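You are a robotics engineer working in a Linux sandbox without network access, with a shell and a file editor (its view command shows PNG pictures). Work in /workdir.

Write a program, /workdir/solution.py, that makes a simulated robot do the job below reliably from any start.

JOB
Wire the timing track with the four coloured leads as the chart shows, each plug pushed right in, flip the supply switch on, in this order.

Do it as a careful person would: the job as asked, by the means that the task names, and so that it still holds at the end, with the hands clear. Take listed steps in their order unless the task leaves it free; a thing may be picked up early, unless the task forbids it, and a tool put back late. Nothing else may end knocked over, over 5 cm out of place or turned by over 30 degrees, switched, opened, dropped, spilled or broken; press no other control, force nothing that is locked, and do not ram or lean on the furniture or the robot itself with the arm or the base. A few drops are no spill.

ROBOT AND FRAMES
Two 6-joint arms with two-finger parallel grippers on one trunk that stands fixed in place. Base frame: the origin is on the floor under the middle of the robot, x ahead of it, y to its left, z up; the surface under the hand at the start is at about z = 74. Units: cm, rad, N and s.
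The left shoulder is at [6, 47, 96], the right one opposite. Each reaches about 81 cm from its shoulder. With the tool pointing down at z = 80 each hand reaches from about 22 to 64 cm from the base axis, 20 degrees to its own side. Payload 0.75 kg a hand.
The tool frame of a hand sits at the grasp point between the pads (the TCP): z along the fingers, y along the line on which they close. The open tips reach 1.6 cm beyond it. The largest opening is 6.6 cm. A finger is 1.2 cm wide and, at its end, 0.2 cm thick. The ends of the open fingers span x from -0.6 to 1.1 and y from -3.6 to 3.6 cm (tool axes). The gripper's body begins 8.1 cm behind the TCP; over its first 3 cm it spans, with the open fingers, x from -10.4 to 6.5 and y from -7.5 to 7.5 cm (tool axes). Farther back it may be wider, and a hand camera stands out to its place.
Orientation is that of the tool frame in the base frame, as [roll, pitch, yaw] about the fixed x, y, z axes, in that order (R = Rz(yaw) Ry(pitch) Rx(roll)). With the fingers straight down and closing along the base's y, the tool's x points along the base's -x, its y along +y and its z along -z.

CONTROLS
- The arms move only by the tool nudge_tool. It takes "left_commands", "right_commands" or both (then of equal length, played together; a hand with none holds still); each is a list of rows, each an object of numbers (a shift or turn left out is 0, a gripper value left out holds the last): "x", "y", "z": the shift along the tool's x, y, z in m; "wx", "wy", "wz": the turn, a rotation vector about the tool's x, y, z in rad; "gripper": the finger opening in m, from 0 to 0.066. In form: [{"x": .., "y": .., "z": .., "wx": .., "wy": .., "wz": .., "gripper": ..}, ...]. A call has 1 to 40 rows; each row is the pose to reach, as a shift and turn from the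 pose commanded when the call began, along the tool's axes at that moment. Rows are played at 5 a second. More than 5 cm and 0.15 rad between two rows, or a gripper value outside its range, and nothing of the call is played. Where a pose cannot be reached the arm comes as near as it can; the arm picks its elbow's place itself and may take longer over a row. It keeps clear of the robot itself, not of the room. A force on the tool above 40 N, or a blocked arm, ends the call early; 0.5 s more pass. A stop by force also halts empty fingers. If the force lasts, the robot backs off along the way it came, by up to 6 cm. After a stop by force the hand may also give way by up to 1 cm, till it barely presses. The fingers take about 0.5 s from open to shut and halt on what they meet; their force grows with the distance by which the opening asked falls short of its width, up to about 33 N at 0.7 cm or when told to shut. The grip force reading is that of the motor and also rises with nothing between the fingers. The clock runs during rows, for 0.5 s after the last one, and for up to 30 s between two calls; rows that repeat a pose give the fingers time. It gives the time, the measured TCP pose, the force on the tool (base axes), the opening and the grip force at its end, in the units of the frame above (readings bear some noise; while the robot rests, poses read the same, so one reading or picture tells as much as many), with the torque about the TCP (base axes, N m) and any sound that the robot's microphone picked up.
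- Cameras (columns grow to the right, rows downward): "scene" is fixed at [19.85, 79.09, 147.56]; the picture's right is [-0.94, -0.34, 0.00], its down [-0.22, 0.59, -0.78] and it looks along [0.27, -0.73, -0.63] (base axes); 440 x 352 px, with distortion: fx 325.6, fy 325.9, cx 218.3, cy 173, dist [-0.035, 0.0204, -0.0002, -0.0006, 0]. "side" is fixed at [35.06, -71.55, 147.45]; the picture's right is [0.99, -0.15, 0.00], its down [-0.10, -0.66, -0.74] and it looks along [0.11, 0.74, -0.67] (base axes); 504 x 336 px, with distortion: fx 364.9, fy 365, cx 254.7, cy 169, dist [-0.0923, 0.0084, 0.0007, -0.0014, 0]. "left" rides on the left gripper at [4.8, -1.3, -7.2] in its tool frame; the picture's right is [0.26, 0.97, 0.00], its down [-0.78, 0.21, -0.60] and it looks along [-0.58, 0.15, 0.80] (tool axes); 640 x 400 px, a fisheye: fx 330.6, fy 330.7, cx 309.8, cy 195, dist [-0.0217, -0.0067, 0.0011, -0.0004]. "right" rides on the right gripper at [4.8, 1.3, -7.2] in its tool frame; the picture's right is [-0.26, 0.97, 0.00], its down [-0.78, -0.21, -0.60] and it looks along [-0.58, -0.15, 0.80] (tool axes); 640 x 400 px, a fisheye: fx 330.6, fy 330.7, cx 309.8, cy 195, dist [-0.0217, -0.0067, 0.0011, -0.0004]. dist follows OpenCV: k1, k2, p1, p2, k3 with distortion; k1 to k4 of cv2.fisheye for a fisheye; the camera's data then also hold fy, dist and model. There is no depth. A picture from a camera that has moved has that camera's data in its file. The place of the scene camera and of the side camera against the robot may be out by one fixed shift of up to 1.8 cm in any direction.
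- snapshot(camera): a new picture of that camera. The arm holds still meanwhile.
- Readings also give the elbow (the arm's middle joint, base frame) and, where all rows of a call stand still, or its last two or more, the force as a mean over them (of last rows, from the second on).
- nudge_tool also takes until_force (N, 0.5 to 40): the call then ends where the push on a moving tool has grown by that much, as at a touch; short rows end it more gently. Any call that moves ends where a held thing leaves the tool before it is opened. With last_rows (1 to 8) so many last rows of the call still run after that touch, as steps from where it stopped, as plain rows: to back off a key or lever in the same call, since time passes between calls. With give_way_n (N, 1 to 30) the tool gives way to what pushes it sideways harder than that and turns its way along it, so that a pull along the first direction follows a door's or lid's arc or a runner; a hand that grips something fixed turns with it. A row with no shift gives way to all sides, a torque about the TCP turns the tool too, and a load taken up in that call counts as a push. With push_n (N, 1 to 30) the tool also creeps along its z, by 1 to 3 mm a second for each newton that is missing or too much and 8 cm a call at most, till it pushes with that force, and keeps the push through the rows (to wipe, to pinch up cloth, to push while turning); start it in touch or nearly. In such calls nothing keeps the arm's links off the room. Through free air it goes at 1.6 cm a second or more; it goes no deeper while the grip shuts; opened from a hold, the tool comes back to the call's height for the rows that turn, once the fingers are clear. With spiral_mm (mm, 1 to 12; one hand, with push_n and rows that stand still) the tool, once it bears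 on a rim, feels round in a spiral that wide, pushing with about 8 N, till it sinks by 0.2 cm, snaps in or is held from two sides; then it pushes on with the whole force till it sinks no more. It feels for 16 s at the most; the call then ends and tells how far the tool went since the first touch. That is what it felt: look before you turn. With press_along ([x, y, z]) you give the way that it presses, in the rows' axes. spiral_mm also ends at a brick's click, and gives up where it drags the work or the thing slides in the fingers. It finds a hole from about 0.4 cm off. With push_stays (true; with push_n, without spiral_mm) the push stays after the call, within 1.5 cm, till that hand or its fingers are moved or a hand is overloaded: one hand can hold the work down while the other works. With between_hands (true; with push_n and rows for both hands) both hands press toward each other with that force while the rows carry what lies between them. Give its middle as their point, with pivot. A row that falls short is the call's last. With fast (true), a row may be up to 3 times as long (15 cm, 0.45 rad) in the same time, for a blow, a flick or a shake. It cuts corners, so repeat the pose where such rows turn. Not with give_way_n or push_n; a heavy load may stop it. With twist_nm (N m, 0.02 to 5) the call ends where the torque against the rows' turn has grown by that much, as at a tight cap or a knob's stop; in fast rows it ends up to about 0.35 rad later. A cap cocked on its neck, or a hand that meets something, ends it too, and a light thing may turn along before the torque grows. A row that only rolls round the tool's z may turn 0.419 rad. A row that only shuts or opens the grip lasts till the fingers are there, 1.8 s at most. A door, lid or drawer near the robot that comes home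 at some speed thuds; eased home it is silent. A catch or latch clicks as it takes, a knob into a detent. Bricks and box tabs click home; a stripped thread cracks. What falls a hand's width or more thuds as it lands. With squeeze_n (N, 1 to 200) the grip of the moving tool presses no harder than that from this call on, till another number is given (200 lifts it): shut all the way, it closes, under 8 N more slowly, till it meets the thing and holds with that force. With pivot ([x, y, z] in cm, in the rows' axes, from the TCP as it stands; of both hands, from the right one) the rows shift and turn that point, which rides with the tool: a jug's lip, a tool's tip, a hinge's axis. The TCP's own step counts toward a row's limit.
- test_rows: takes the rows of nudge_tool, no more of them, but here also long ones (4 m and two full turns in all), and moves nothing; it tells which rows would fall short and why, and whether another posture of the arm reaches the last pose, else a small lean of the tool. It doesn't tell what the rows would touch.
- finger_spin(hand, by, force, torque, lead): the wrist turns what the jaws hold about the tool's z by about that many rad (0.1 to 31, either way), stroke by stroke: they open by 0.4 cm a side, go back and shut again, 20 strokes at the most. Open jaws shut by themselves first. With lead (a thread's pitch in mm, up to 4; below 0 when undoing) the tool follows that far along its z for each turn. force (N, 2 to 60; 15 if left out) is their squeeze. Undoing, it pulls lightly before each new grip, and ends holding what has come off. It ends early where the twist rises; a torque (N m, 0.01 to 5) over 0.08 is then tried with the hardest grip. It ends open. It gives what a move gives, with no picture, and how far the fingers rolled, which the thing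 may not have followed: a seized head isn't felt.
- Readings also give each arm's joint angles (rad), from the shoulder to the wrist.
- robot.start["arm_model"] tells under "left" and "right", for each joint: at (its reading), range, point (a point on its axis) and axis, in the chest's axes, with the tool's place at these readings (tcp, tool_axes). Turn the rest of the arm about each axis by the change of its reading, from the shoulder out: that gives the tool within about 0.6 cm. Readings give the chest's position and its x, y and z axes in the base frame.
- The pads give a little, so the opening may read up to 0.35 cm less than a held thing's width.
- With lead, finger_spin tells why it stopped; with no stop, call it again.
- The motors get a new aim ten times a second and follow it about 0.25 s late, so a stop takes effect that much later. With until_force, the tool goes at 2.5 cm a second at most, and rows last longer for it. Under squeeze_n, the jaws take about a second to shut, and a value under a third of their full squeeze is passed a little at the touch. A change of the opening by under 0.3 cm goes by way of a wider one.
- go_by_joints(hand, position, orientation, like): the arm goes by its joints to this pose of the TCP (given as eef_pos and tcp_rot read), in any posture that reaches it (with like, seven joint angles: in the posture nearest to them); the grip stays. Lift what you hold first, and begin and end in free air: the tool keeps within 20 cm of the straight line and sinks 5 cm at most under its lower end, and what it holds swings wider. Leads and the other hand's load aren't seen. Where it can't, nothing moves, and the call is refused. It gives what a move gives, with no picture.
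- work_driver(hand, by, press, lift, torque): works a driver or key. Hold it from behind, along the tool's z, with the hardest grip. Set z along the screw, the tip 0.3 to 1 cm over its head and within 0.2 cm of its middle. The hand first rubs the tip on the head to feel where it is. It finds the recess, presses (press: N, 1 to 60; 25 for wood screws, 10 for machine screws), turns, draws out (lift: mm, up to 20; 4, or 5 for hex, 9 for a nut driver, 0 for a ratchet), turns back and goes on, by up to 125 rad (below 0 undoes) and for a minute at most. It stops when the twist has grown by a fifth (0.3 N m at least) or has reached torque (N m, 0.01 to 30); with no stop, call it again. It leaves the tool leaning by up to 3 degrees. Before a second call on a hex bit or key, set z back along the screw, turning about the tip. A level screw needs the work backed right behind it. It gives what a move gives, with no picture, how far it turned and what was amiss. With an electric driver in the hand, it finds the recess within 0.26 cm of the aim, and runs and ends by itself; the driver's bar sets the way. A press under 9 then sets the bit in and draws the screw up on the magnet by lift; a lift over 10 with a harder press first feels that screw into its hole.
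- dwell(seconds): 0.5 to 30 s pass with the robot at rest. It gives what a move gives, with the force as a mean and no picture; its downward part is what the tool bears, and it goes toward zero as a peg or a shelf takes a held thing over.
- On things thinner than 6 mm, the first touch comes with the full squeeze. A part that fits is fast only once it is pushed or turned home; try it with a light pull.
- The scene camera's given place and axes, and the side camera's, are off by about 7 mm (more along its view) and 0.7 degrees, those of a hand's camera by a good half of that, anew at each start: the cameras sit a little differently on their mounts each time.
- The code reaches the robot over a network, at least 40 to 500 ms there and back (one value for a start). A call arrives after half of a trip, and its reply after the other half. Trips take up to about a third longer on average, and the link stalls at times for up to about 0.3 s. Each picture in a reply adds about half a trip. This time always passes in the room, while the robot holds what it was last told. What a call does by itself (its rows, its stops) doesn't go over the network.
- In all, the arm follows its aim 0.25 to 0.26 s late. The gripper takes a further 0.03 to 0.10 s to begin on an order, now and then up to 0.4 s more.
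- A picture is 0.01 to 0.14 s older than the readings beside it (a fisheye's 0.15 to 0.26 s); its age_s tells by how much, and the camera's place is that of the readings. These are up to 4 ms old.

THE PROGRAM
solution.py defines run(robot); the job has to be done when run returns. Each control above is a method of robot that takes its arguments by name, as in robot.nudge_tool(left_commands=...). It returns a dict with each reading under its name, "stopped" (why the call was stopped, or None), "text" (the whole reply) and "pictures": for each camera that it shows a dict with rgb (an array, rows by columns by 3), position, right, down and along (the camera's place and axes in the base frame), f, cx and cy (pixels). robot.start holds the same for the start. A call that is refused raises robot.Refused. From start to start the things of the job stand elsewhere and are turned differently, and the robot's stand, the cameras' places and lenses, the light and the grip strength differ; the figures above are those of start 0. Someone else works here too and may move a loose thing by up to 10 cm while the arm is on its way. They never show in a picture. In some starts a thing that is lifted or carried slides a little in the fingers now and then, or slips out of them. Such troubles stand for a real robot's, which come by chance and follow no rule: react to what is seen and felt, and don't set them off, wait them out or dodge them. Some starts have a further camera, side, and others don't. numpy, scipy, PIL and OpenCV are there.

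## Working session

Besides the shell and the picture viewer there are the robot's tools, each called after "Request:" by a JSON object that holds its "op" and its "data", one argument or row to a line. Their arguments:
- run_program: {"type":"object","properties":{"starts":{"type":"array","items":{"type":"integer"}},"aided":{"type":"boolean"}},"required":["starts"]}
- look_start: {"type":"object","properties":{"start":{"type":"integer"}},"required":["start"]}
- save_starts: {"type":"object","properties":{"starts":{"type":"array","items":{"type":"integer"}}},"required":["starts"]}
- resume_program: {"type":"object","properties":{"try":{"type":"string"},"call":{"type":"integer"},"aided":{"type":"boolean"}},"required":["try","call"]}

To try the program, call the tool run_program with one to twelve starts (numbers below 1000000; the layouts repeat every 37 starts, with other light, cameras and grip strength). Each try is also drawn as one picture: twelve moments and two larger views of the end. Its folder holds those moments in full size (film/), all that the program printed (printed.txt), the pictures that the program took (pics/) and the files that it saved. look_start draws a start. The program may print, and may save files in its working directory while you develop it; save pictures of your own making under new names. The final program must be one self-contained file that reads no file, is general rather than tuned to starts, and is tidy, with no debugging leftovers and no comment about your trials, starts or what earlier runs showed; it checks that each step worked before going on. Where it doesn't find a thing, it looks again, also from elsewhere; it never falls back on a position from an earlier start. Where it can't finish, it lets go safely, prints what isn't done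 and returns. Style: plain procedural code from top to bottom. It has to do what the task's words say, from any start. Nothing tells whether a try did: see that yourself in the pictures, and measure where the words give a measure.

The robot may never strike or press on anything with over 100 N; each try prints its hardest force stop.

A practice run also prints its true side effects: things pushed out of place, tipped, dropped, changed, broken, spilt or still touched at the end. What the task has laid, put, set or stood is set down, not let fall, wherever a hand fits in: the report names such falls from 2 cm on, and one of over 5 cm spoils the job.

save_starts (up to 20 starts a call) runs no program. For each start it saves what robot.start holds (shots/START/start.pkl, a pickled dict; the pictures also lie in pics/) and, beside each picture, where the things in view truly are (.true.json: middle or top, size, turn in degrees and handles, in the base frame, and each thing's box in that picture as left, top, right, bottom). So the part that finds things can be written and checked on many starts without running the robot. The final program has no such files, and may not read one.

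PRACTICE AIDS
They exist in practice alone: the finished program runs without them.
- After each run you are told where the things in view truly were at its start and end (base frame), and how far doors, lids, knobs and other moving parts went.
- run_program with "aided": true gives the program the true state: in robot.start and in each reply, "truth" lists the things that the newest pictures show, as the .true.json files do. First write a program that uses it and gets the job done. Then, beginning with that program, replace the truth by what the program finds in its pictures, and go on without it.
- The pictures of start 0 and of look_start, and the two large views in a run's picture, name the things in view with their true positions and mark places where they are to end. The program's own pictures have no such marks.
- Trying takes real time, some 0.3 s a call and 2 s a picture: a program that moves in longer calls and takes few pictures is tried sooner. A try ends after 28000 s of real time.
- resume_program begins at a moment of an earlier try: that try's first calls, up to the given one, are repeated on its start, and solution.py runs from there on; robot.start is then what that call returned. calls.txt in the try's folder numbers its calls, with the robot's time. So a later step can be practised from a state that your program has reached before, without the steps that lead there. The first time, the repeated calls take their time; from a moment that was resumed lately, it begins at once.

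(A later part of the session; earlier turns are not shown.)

View /workdir/runs/049_start806/film.png

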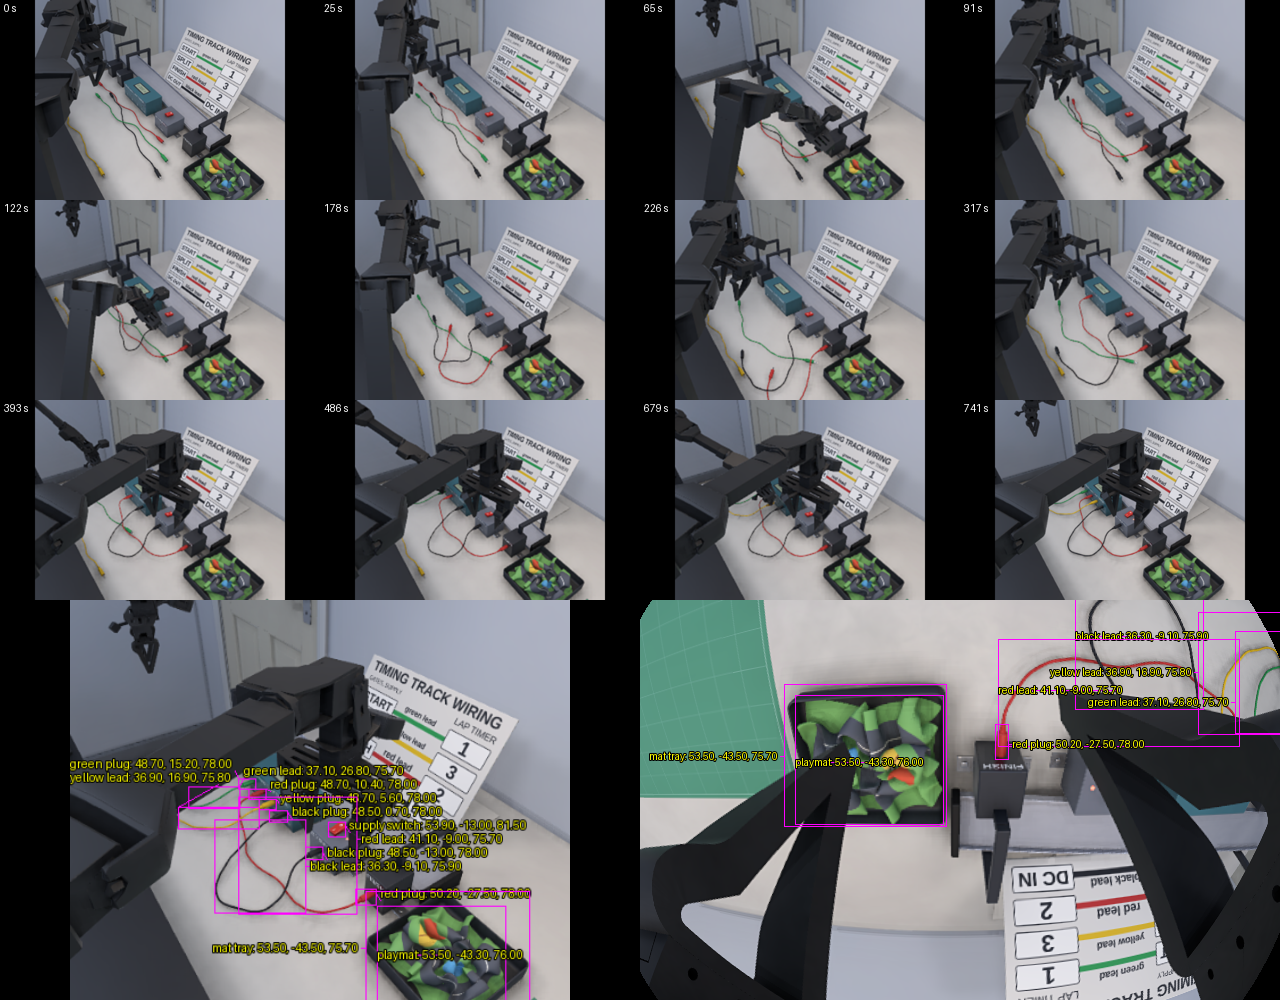

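```bash
cd /workdir; cp solution.py dev/final_v049.py; rm -rf dev/src_v049; cp -r src dev/src_v049; for d in runs/049_*; do echo $d $(wc -c < $d/printed.txt); done; sed -n 1,520p solution.py
```

```text
runs/049_start806 0
runs/049_start836 0
runs/049_start840 0
runs/049_start841 0
runs/049_start842 0
runs/049_start843 0
"""Wire the timing track as its chart shows, then switch the supply on.

Places are in cm, in the frame of the track's row of boxes: the origin lies on the table under
the supply's socket, x runs into the boxes, y along them to the left and z up. The hand cameras
find this frame from the print on the boxes, which also calibrates the arms as they work.
A plug's frame sits in the middle of its body's front face, with x along the pin.
"""
from collections import Counter, namedtuple
from contextlib import suppress
from functools import lru_cache
from itertools import product
from types import SimpleNamespace

import cv2
import numpy as np
from numpy.linalg import inv, norm
from scipy import ndimage
from scipy.spatial.transform import Rotation

# ---------------------------------------------------------------- the things of the job

COLOURS = ("green", "black", "red", "yellow")  # of the leads
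# Boxes: x of the front, y of the middle, width, height.
BOXES = {
    "START": (1.5, 51.0, 5.5, 7.5),
    "SPLIT": (1.5, 39.5, 5.5, 7.5),
    "timer": (0.0, 21.0, 19.9, 7.9),
    "supply": (0.0, 0.0, 8.8, 7.0),
    "FINISH": (1.5, -14.5, 5.5, 7.5),
}
# Sockets: box, y, radius of the hole.
SOCKETS = {
    "START": ("START", 51.0, 0.2),
    "SPLIT": ("SPLIT", 39.5, 0.2),
    "1": ("timer", 28.2, 0.2),
    "2": ("timer", 23.4, 0.2),
    "3": ("timer", 18.6, 0.2),
    "DC IN": ("timer", 13.8, 0.3),
    "DC OUT": ("supply", 0.0, 0.3),
    "FINISH": ("FINISH", -14.5, 0.2),
}
SOCKET_Z = 4.0
BOX_DEPTH = 12.0
TABLE_HEIGHT = 74.0  # in the base frame
TABLE_X, TABLE_Y = (-31.0, 2.5), (-32.0, 57.5)  # the free table before the boxes
# What stands on the table, by its lowest and highest corner: the boxes, the arches, the switch, the track, a tray.
OBSTACLES = np.array(
    [[[x, y - width / 2, 0], [BOX_DEPTH, y + width / 2, height]] for x, y, width, height in BOXES.values()]
    + [[[7, BOXES[gate][1] - 0.8, 0], [25, BOXES[gate][1] + 0.8, height]]
       for gate, height in (("START", 17.6), ("SPLIT", 16.6), ("FINISH", 11.6))]
    + [[[2.5, -1.2, 0], [5.7, 1.2, 8.4]], [[9, -19, 0], [23, 56, 9]], [[-6, -41, 0], [14, -20.5, 5]]])
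# Print on the fronts: box, text, y of its middle, z of its base line, height of a capital.
LABELS = [
    ("START", "START", 51.0, 6.05, 0.998),
    ("SPLIT", "SPLIT", 39.5, 5.99, 1.136),
    ("timer", "Skelvane", 25.76, 6.27, 1.113),
    ("timer", "LAP", 19.79, 6.27, 1.098),
    ("timer", "TIMER", 15.28, 6.27, 1.098),
    ("timer", "1", 28.2, 1.25, 1.166),
    ("timer", "2", 23.4, 1.25, 1.145),
    ("timer", "3", 18.6, 1.25, 1.145),
    ("timer", "DC IN", 13.8, 1.41, 0.846),
    ("supply", "12 V SUPPLY", 0.0, 5.65, 0.831),
    ("supply", "DC OUT", 0.0, 1.52, 0.594),
    ("FINISH", "FINISH", -14.5, 6.06, 0.984),
]
# The print's letters, 40 units high: width, and the strokes' middle lines.
GLYPHS = {
    " ": (16, ""),
    "1": (32, "8,32 18,37 17,3|8,3 26,3"),
    "2": (32, "6,32 12,37 21,37 26,32 24,24 8,9 5,3 26,3"),
    "3": (32, "6,32 11,37 21,37 26,30 21,23 15,21 22,19 26,12 23,5 13,3 6,8"),
    "A": (42, "6,3 21,39 36,3|12,14 30,13"),
    "C": (42, "35,31 31,36 21,37 10,34 6,20 10,7 21,2 31,5 35,10"),
    "D": (42, "8,3 8,37 24,36 33,31 36,18 32,7 20,3 8,3"),
    "E": (39, "32,37 8,36 8,3 33,3|8,20 30,20"),
    "F": (36, "8,3 8,36 30,37|8,18 29,18"),
    "H": (42, "8,3 8,37|34,2 34,37|7,21 35,21"),
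    "I": (16, "8,3 8,37"),
    "L": (36, "8,37 8,3 30,3"),
    "M": (48, "7,3 9,38 24,4 39,38 41,3"),
    "N": (42, "7,3 8,38 33,2 34,37"),
    "O": (45, "22,38 10,33 6,19 10,7 22,2 34,6 40,19 35,33 22,38"),
    "P": (39, "8,3 8,37 26,36 33,32 32,22 26,17 8,17"),
    "R": (42, "8,3 8,36 26,37 34,33 35,26 29,19 8,18|24,18 35,2"),
    "S": (39, "31,33 26,37 16,37 10,35 7,29 10,24 31,17 33,11 30,5 22,2 13,3 6,8"),
    "T": (36, "4,37 31,37|18,37 18,3"),
    "U": (42, "8,37 8,11 12,5 21,2 29,5 34,10 34,37"),
    "V": (39, "6,37 20,1 34,37"),
    "Y": (39, "6,38 19,17 32,38|20,19 19,3"),
    "a": (32, "8,25 16,29 24,25 26,4 29,3|24,17 7,14 6,5 13,2 24,8"),
    "e": (32, "6,16 27,17 23,26 16,28 9,25 5,16 9,5 17,2 24,5"),
    "k": (32, "8,38 7,3|24,27 9,12|17,17 26,3"),
    "l": (16, "8,38 8,3"),
    "n": (36, "8,28 8,3|9,23 19,28 26,27 28,21 28,3"),
    "v": (32, "5,27 16,1 27,28"),
}
KERNING = {"TA": -5, "LY": -6}
PRINT_SCALE = 25  # pixels a cm in the drawings of the fronts

PLUG_RADIUS, BODY_LENGTH, SLEEVE_LENGTH = 0.593, 3.0, 0.9
GRIP_POINT = np.array([-1.8, 0.0, 0.0])
PLUG_TAIL = np.array([-BODY_LENGTH - SLEEVE_LENGTH, 0.0, 0.0])
LEAD_LENGTH = 45.3
# Pins: length, radius.
PINS = {"green": (1.4, 0.175), "yellow": (1.4, 0.175), "red": (1.4, 0.175), "black": (0.95, 0.275)}

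# ---------------------------------------------------------------- the robot's hands

MOVING_JOINTS = [0, 1, 3, 4, 5, 6]
WIDE, NARROW = 6.6, 2.7  # openings of the fingers
# Points of a finger in tool axes, with y counted outward from half the opening.
FINGER_TIP = np.array([0.49, 0.0, 1.55])
FINGER_EDGES = np.array([
    [[-1.78, 0.47, -3.2], [-0.05, 0.0, 1.55]],
    [[-0.05, 0.0, 1.55], [1.03, 0.0, 1.55]],
    [[0.9, 0.24, 1.59], [1.59, 1.65, -1.78]],
])
FINGER_PARTS = [
    np.array([[-0.05, 0.0, 1.55], [1.03, 0.0, 1.55], [-0.05, 0.15, 1.55], [1.0, 0.15, 1.55], [-2.45, 0.65, -5.05],
              [-2.45, 2.54, -5.05], [1.9, 0.57, -3.69], [1.85, 1.9, -3.0], [1.9, 2.54, -3.69]]),
    np.array([[x, y, z] for x, z in ((1.9, -3.69), (2.72, -4.6), (2.89, -5.02), (2.61, -5.58), (1.23, -8.0),
                                     (-2.45, -8.0), (-2.45, -5.05)) for y in (0.108 * (1.55 - z), 2.54)]),
]
# The rest of a hand, by lowest and highest corner: the fingers' rail, the wrist, and a camera on either side.
HAND_PARTS = np.array([[[-2.5, -7.5, -9.7], [1.5, 7.5, -7.3]], [[-3.5, -3.5, -20], [3.5, 3.5, -9.7]],
                       [[-11.5, -2.4, -13.5], [-3.5, 2.4, -10]], [[2.5, -3.0, -10.5], [6.5, 3.0, -7]]])
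TRUNK_FRONT, TRUNK_TOP = 17.8, 83.6  # in the base frame: the robot keeps its hands out of this


class GiveUp(Exception):
    """A step can't be done."""


# ---------------------------------------------------------------- poses

ABOUT_TURN = np.diag([-1.0, -1.0, 1.0, 1.0])


def turn(vector):
    return cv2.Rodrigues(np.asarray(vector, float))[0]


def rigid(position=(0, 0, 0), rotation=(0, 0, 0)):
    """A 4 x 4 pose from a position and a rotation vector or matrix."""
    pose = np.eye(4)
    pose[:3, :3] = turn(rotation) if np.ndim(rotation) == 1 else Rotation.from_matrix(rotation).as_matrix()
    pose[:3, 3] = position
    return pose


def carry(pose, points):
    return np.asarray(points, float) @ pose[:3, :3].T + pose[:3, 3]


def nudged(pose, step):
    """The pose shifted by step[:3] and turned about its own origin by step[3:], in the outer axes."""
    out = pose.copy()
    out[:3, 3] += step[:3]
    if len(step) > 3:
        out[:3, :3] = turn(step[3:]) @ pose[:3, :3]
    return out


def step_between(start, end):
    return np.r_[end[:3, 3] - start[:3, 3], Rotation.from_matrix(end[:3, :3] @ start[:3, :3].T).as_rotvec()]


def cross_matrix(v):
    return np.cross(np.eye(3), v)


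def wrapped(angle):
    return (angle + np.pi) % (2 * np.pi) - np.pi


def tool_pose(tip, yaw=0.0, tilt=0.0, roll=0.0):
    """The tool with the fingertips at tip, facing along yaw, the fingers tilted ahead and rolled about that way."""
    axes = turn([0, 0, yaw]) @ turn([roll, 0, 0]) @ turn([0, np.pi - tilt, 0])
    return rigid(tip - axes @ FINGER_TIP, axes)


def facing(tool):
    return np.arctan2(-tool[1, 0], -tool[0, 0])


def heading(plug):
    return np.arctan2(plug[1, 0], plug[0, 0])


def socket_place(name):
    box, y, _ = SOCKETS[name]
    return np.array([BOXES[box][0], y, SOCKET_Z])


def colour_for(cell, socket):
    return next(colour for colour, sockets in cell.chart.items() if socket in sockets)


# ---------------------------------------------------------------- arms

OFFSET_SPREAD = np.radians([1.2, 1.0, 1.2, 3.0, 3.0, 4.0])
PLAY_SPREAD = np.array([0.2, 0.2, 0.2, 0.01, 0.01, 0.01])
# How far (rad) the joints come to rest behind their command, by weight and friction: turning forward, turning back.
LAGS = np.array([[3.5, -9, 1, 1, 1, 5], [-4.5, -34, -15.5, -1, -2, -5]]) / 1000
COMPLIANCE = np.array([10, 3.7, 3.7, 12, 8, 45]) / 1000  # of the joints, in rad for a N m


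def set_up(robot):
    """All that is known about the robot and the table.

    cell.state holds the place and turn of the boxes in the base frame and, for each arm, the offsets
    of its joint readings and the play that is left over at the tool; cell.cov is its covariance.
    """
    cell = SimpleNamespace(robot=robot, hands=[], state=np.zeros(28), fronts=draw_fronts(), seated={},
                           unchecked=[], popped=False, tries=Counter(), misses=Counter(), pulled=[], stops=0,
                           on_top=None, chance=np.random.default_rng(0))
    cell.cov = np.diag(np.r_[2.0, 2.0, 0.7, 0.02, OFFSET_SPREAD, PLAY_SPREAD, OFFSET_SPREAD, PLAY_SPREAD] ** 2)
    chest = rigid(robot.start["chest position"], np.transpose(robot.start["chest axes"]))
    for name, side, slot in (("left", 1, 4), ("right", -1, 16)):
        model = robot.start["arm_model"][name]
        at, limits, points, axes = (np.array(model[key])[MOVING_JOINTS] for key in ("at", "range", "point", "axis"))
        cell.hands.append(SimpleNamespace(
            name=name, side=side, offsets=slice(slot, slot + 6), play=slice(slot + 6, slot + 12),
            at=at, limits=limits, points=carry(chest, points),
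            axes=axes / norm(axes, axis=1)[:, None] @ chest[:3, :3].T,
            home=chest @ rigid(model["tcp"], np.transpose(model["tool_axes"])), read=None, load=None,
            lags=LAGS.copy(), ways=np.zeros(6)))
    take_readings(cell, robot.start)
    for hand in cell.hands:
        hand.aim = hand.read
        hand.mount = inv(hand.read) @ given_pose(robot.start["pictures"][hand.name])
    return cell


def take_readings(cell, reply):
    """Notes the readings. What is known of an arm's play fades as the arm moves. A pop is a plug coming out."""
    if "pop" in str(reply.get("heard")):
        cell.popped = True
        cell.unchecked += [socket for socket in cell.seated if socket not in cell.unchecked]
    for hand in cell.hands:
        turned = Rotation.from_euler("xyz", reply[hand.name + "_tcp_rot"]).as_matrix()
        read = rigid(reply[hand.name + "_eef_pos"], turned)
        if hand.read is not None:
            step = step_between(hand.read, read)
            kept = np.exp(-norm(step[:3]) / 30 - norm(step[3:]))
            cell.state[hand.play] *= kept
            cell.cov[hand.play] *= kept
            cell.cov[:, hand.play] *= kept
            cell.cov[hand.play, hand.play] += (1 - kept ** 2) * np.diag(PLAY_SPREAD ** 2)
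        hand.read = read
        rounded = np.array(reply[hand.name + "_joint angles"])[MOVING_JOINTS]
        fine = solve_joints(hand, read, rounded)
        hand.joints = rounded if fine is None else fine
        hand.width = reply[hand.name + "_gripper_width"]


def forward(hand, joints):
    """The tool's pose in the base frame at these joint angles, and the joints' axes and points."""
    rotation, shift, axes, points = np.eye(3), np.zeros(3), [], []
    for axis, point, angle in zip(hand.axes, hand.points, joints - hand.at):
        axes.append(rotation @ axis)
        points.append(rotation @ point + shift)
        rotation = rotation @ turn(axis * angle)
        shift = points[-1] - rotation @ point
    pose = rigid(shift)
    pose[:3, :3] = rotation
    return pose @ hand.home, np.array(axes), np.array(points)


def solve_joints(hand, pose, joints):
    """The joint angles nearest to the given ones for a pose in the base frame, or None."""
    for _ in range(40):
        now, axes, points = forward(hand, joints)
        weight = np.array([1, 1, 1, 20, 20, 20])
        error = step_between(now, pose) * weight
        if norm(error) < 1e-3:
            return joints
        jacobian = np.c_[np.cross(axes, now[:3, 3] - points), axes].T * weight[:, None]
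        step = np.linalg.solve(jacobian.T @ jacobian + 0.05 * np.eye(6), jacobian.T @ error)
        joints = joints + step * min(1.0, 0.35 / abs(step).max())
    return None


def boxes_in_base(state):
    return rigid(state[:3], [0, 0, state[3]])


def true_tool(cell, hand, state=None):
    """Where the tool truly is."""
    state = cell.state if state is None else state
    pose = forward(hand, hand.joints + state[hand.offsets])[0]
    return nudged(inv(boxes_in_base(state)) @ pose, state[hand.play])


def posture(cell, hand, tool, near=None):
    """The joint readings at which the tool truly has this pose, or None.

    They lie near the given ones, else the elbow is up and the wrist bent down.
    """
    pose = boxes_in_base(cell.state) @ nudged(tool, -cell.state[hand.play])
    if near is None:
        reach = pose[:3, 3] - hand.points[1]
        near = np.array([-hand.side * np.arctan2(reach[1], reach[0]), 0.6, 1.7, 0.0, 0.85, 0.0])
        start, axes, _ = forward(hand, near)
        near[5] = wrapped(facing(pose) - facing(start)) * np.sign(axes[5, 2])
    joints = solve_joints(hand, pose, near + cell.state[hand.offsets])
    return None if joints is None else wrapped(joints - cell.state[hand.offsets])


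def ease(hand, joints):
    """How far (rad) the arm is from a joint's stop, a straight elbow or wrist, or the trunk; below 0 it's too near."""
    if joints is None:
        return -1.0
    to_stop = np.minimum(joints - hand.limits[:, 0], hand.limits[:, 1] - joints).min()
    x, _, z = carry(forward(hand, joints)[0], hand_points(NARROW)).T
    to_trunk = np.maximum(x - TRUNK_FRONT, z - TRUNK_TOP).min()
    return min(to_stop - 0.06, (joints[2] - 0.5) / 2, joints[4] - 0.15, 1.9 - abs(joints[3]), (to_trunk - 0.7) / 30)


def line(start, end, stride=3.0, swing=None):
    """Poses on the straight way between two, turning about the vertical by swing (else the short way)."""
    if swing is None:
        swing = wrapped(facing(end) - facing(start))
    rest = step_between(start, nudged(end, [0, 0, 0, 0, 0, -swing]))
    count = int(np.ceil(max(norm(rest[:3]) / stride, (abs(swing) + norm(rest[3:])) / 0.13, 1)))
    return [nudged(nudged(start, rest * part), [0, 0, 0, 0, 0, swing * part])
            for part in np.arange(1, count + 1) / count]


def swing_between(cell, hand, start, end):
    """The turn about the vertical between two true poses, the way round that the wrist allows."""
    swing = wrapped(facing(end) - facing(start))
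    first, last = posture(cell, hand, start), posture(cell, hand, end)
    if first is None or last is None:
        return swing
    by_joints = forward(hand, (first + last) / 2)[1][:, 2] @ (last - first)
    return by_joints + wrapped(swing - by_joints)


def way_through(cell, hand, tools, stride=3.0):
    return [tool for start, end in zip(tools, tools[1:])
            for tool in line(start, end, stride, swing_between(cell, hand, start, end))]


def within_reach(cell, hand, *tools, margin=0.0):
    """Whether the arm can take these poses and the straight ways between them."""
    return (all(ease(hand, posture(cell, hand, tool)) >= margin for tool in tools)
            and all(ease(hand, posture(cell, hand, tool)) > -0.03 for tool in way_through(cell, hand, tools)[::2]))


def lag_scale(hand, joints):
    """The shoulder's lag grows with the reach."""
    return np.r_[1, norm((forward(hand, joints)[0][:3, 3] - hand.points[1])[:2]) / 50, 1, 1, 1, 1]


def aim_for(hand, joints):
    """The pose to command so that the joints, turning the way they do, come to rest at these angles."""
    lags = (hand.lags[0] * (1 + hand.ways) + hand.lags[1] * (1 - hand.ways)) / 2
    return forward(hand, joints + lags * lag_scale(hand, joints))[0]


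def realign(cell, hand):
    """Commands the hand's present pose in absolute terms, as rows count from a pose that a stop leaves unknown."""
    hand.ways = np.zeros(6)
    hand.aim = aim_for(hand, hand.joints)
    try:
        reply = cell.robot.go_by_joints(
            hand=hand.name, position=hand.aim[:3, 3].tolist(), like=np.insert(hand.joints, 2, 0.0).tolist(),
            orientation=Rotation.from_matrix(hand.aim[:3, :3]).as_euler("xyz").tolist())
    except cell.robot.Refused:
        hand.aim = hand.read
    else:
        take_readings(cell, reply)


def play(cell, hand, aims, opening, wait):
    """Commands these poses in turn, and the opening after a wait of some rows. Gives the last reply's text."""
    aims = [aim for start, end in zip([hand.aim] + aims, aims) for aim in line(start, end, 4.8)]
    for first in range(0, len(aims), 40):
        rows = []
        for aim in aims[first:first + 40]:
            step = step_between(np.eye(4), inv(hand.aim) @ aim) / [100, 100, 100, 1, 1, 1]
            rows.append(dict(zip(("x", "y", "z", "wx", "wy", "wz"), map(float, step))))
            if opening is not None and len(rows) > wait:
                rows[-1]["gripper"] = min(float(opening) / 100, 0.066)
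        try:
            reply = cell.robot.nudge_tool(**{hand.name + "_commands": rows})
        except cell.robot.Refused as reason:
            raise GiveUp(f"a move was refused: {reason}") from reason
        hand.aim = aim
        take_readings(cell, reply)
        if reply["stopped"]:
            cell.stops += 1
            realign(cell, hand)
            raise GiveUp(f"the {hand.name} hand was stopped: {reply['stopped']}")
        if "out of reach" in reply["text"]:
            realign(cell, hand)
    return reply["text"]


def steer(cell, hand, path, opening=None, wait=0):
    """Leads the joints through these angles, against their friction. Gives the text of the reply."""
    aims = []
    for before, joints in zip([hand.joints] + path, path):
        hand.ways = np.clip(hand.ways + (joints - before) / 0.001, -1, 1)
        aims.append(aim_for(hand, joints))
    return play(cell, hand, aims + aims[-1:], opening, wait)


def joint_path(cell, hand, tools, stride):
    """The joint angles on straight ways through true poses. A stretch out of reach is bridged by the joints."""
    path, skipped = [hand.joints], 0
    for tool in way_through(cell, hand, [true_tool(cell, hand), *tools], stride):
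        joints = posture(cell, hand, tool, path[-1])
        skipped += 1
        if ease(hand, joints) > -0.035 and abs(joints - path[-1]).max() < 0.6 * skipped:
            path += list(np.linspace(path[-1], joints, skipped + 1)[1:])
            skipped = 0
    if skipped:
        raise GiveUp(f"the {hand.name} arm doesn't reach that far")
    return path[1:]


def move(cell, hand, *tools, stride=3.0, opening=None, free=True):
    """Goes through these true poses. In free air it learns how far the joints trail, and checks that it got there."""
    start, path = hand.joints, joint_path(cell, hand, tools, stride)
    text = steer(cell, hand, path, opening)
    behind = (path[-1] - hand.joints) / lag_scale(hand, hand.joints)
    if free and abs(behind[:3]).max() < 0.015:
        turning = hand.ways * (abs(hand.ways) == 1) * (abs(path[-1] - start) > 0.002)
        hand.lags += (0.2 * abs(turning) + np.outer([0.1, -0.1], turning)) * np.clip(behind, -0.005, 0.005)
        hand.lags = np.clip(hand.lags, LAGS - 0.012, LAGS + 0.012)
    elif free:
        realign(cell, hand)
        if norm((true_tool(cell, hand) - tools[-1])[:3, 3]) < 2.5:
            text = move(cell, hand, tools[-1], stride=stride, free=False)
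        if norm((true_tool(cell, hand) - tools[-1])[:3, 3]) > 1.3:
            raise GiveUp(f"the {hand.name} hand is held back")
    return text


def shift(cell, hand, step, stride=1.5, **options):
    return move(cell, hand, nudged(true_tool(cell, hand), step), stride=stride, **options)


def yielding(cell, hand):
    """Which way the command must run ahead of the fingertips for them to bear straight on the boxes."""
    pose, axes, points = forward(hand, hand.joints)
    levers = np.cross(axes, carry(pose, FINGER_TIP) - points) @ boxes_in_base(cell.state)[:3, :3]
    way = levers.T @ (COMPLIANCE * levers[:, 0])
    return way / way[0]


def press(cell, hand, shares, rows, **options):
    """Lets the robot press toward the boxes by feel, making up for these shares of the arm's yielding.

    The hand must be realigned afterwards. Gives what was heard.
    """
    way = yielding(cell, hand) * shares
    along = (true_tool(cell, hand)[:3, :3].T @ way / norm(way)).tolist()
    reply = cell.robot.nudge_tool(**{hand.name + "_commands": [{}] * rows}, press_along=along, **options)
    take_readings(cell, reply)
    return str(reply.get("heard"))


def set_opening(cell, hand, opening):
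    """Lets the arm relax where it is, then opens or shuts the fingers."""
    hand.ways = np.zeros(6)
    steer(cell, hand, [hand.joints] * 4, opening, wait=2)


def distance_to_obstacles(points, seated=()):
    """How far points are from what stands on the table and from the plugs in these sockets."""
    plug = np.array([[-BODY_LENGTH - SLEEVE_LENGTH, -PLUG_RADIUS, -PLUG_RADIUS], [0, PLUG_RADIUS, PLUG_RADIUS]])
    boxes, points = np.array([*OBSTACLES, *(plug + socket_place(socket) for socket in seated)]), points[:, None]
    return norm(np.maximum(np.maximum(boxes[:, 0] - points, points - boxes[:, 1]), 0), axis=2).min(1)


@lru_cache
def hand_points(opening):
    points = [np.stack(np.meshgrid(*(np.linspace(low, high, int((high - low) / 1.5) + 2) for low, high in part.T)), -1)
              for part in HAND_PARTS]
    for part in FINGER_PARTS:
        for side in (1, -1):
            corners = finger_points(part, side, opening)
            points.append(np.linspace(corners, corners[2], 6))
    return np.vstack([part.reshape(-1, 3) for part in points])


def clearance(cell, tool, opening):
    return distance_to_obstacles(carry(tool, hand_points(round(opening, 1))), cell.seated).min()


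def travel(cell, hand, goal, opening):
    """Takes an empty hand to a pose, by a way above and before the boxes if the straight one is tight."""
    start = true_tool(cell, hand)
    wide = max(opening, hand.width)
    least = min(2.0, clearance(cell, start, wide), clearance(cell, goal, wide)) - 0.2
    for height, back in ((0, 9), (8, -8), (12, -14), (20, -18)):
        stops = [nudged(tool, [min(back - tool[0, 3], 0), 0, max(height - tool[2, 3], 0)]) for tool in (start, goal)]
        if all(clearance(cell, tool, wide) > least for tool in line(*stops, swing=swing_between(cell, hand, *stops))):
            break
    stops = [stop for stop, end in zip(stops, (start, goal)) if norm(stop - end) > 0]
    move(cell, hand, *stops, goal, stride=4.0, opening=opening)


# ---------------------------------------------------------------- pictures

def given_pose(picture):
    return rigid(picture["position"], np.transpose([picture["right"], picture["down"], picture["along"]]))


def project(view, points, pose=None):
    """Pixels of points, seen from the view's own pose or another."""
    x, y, z = np.moveaxis(carry(inv(view.pose if pose is None else pose), points), -1, 0)
    lens = view.lens
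    k = lens.get("dist", np.zeros(5))
    if lens.get("model") == "fisheye":
        radius = np.hypot(x, y) + 1e-9
```

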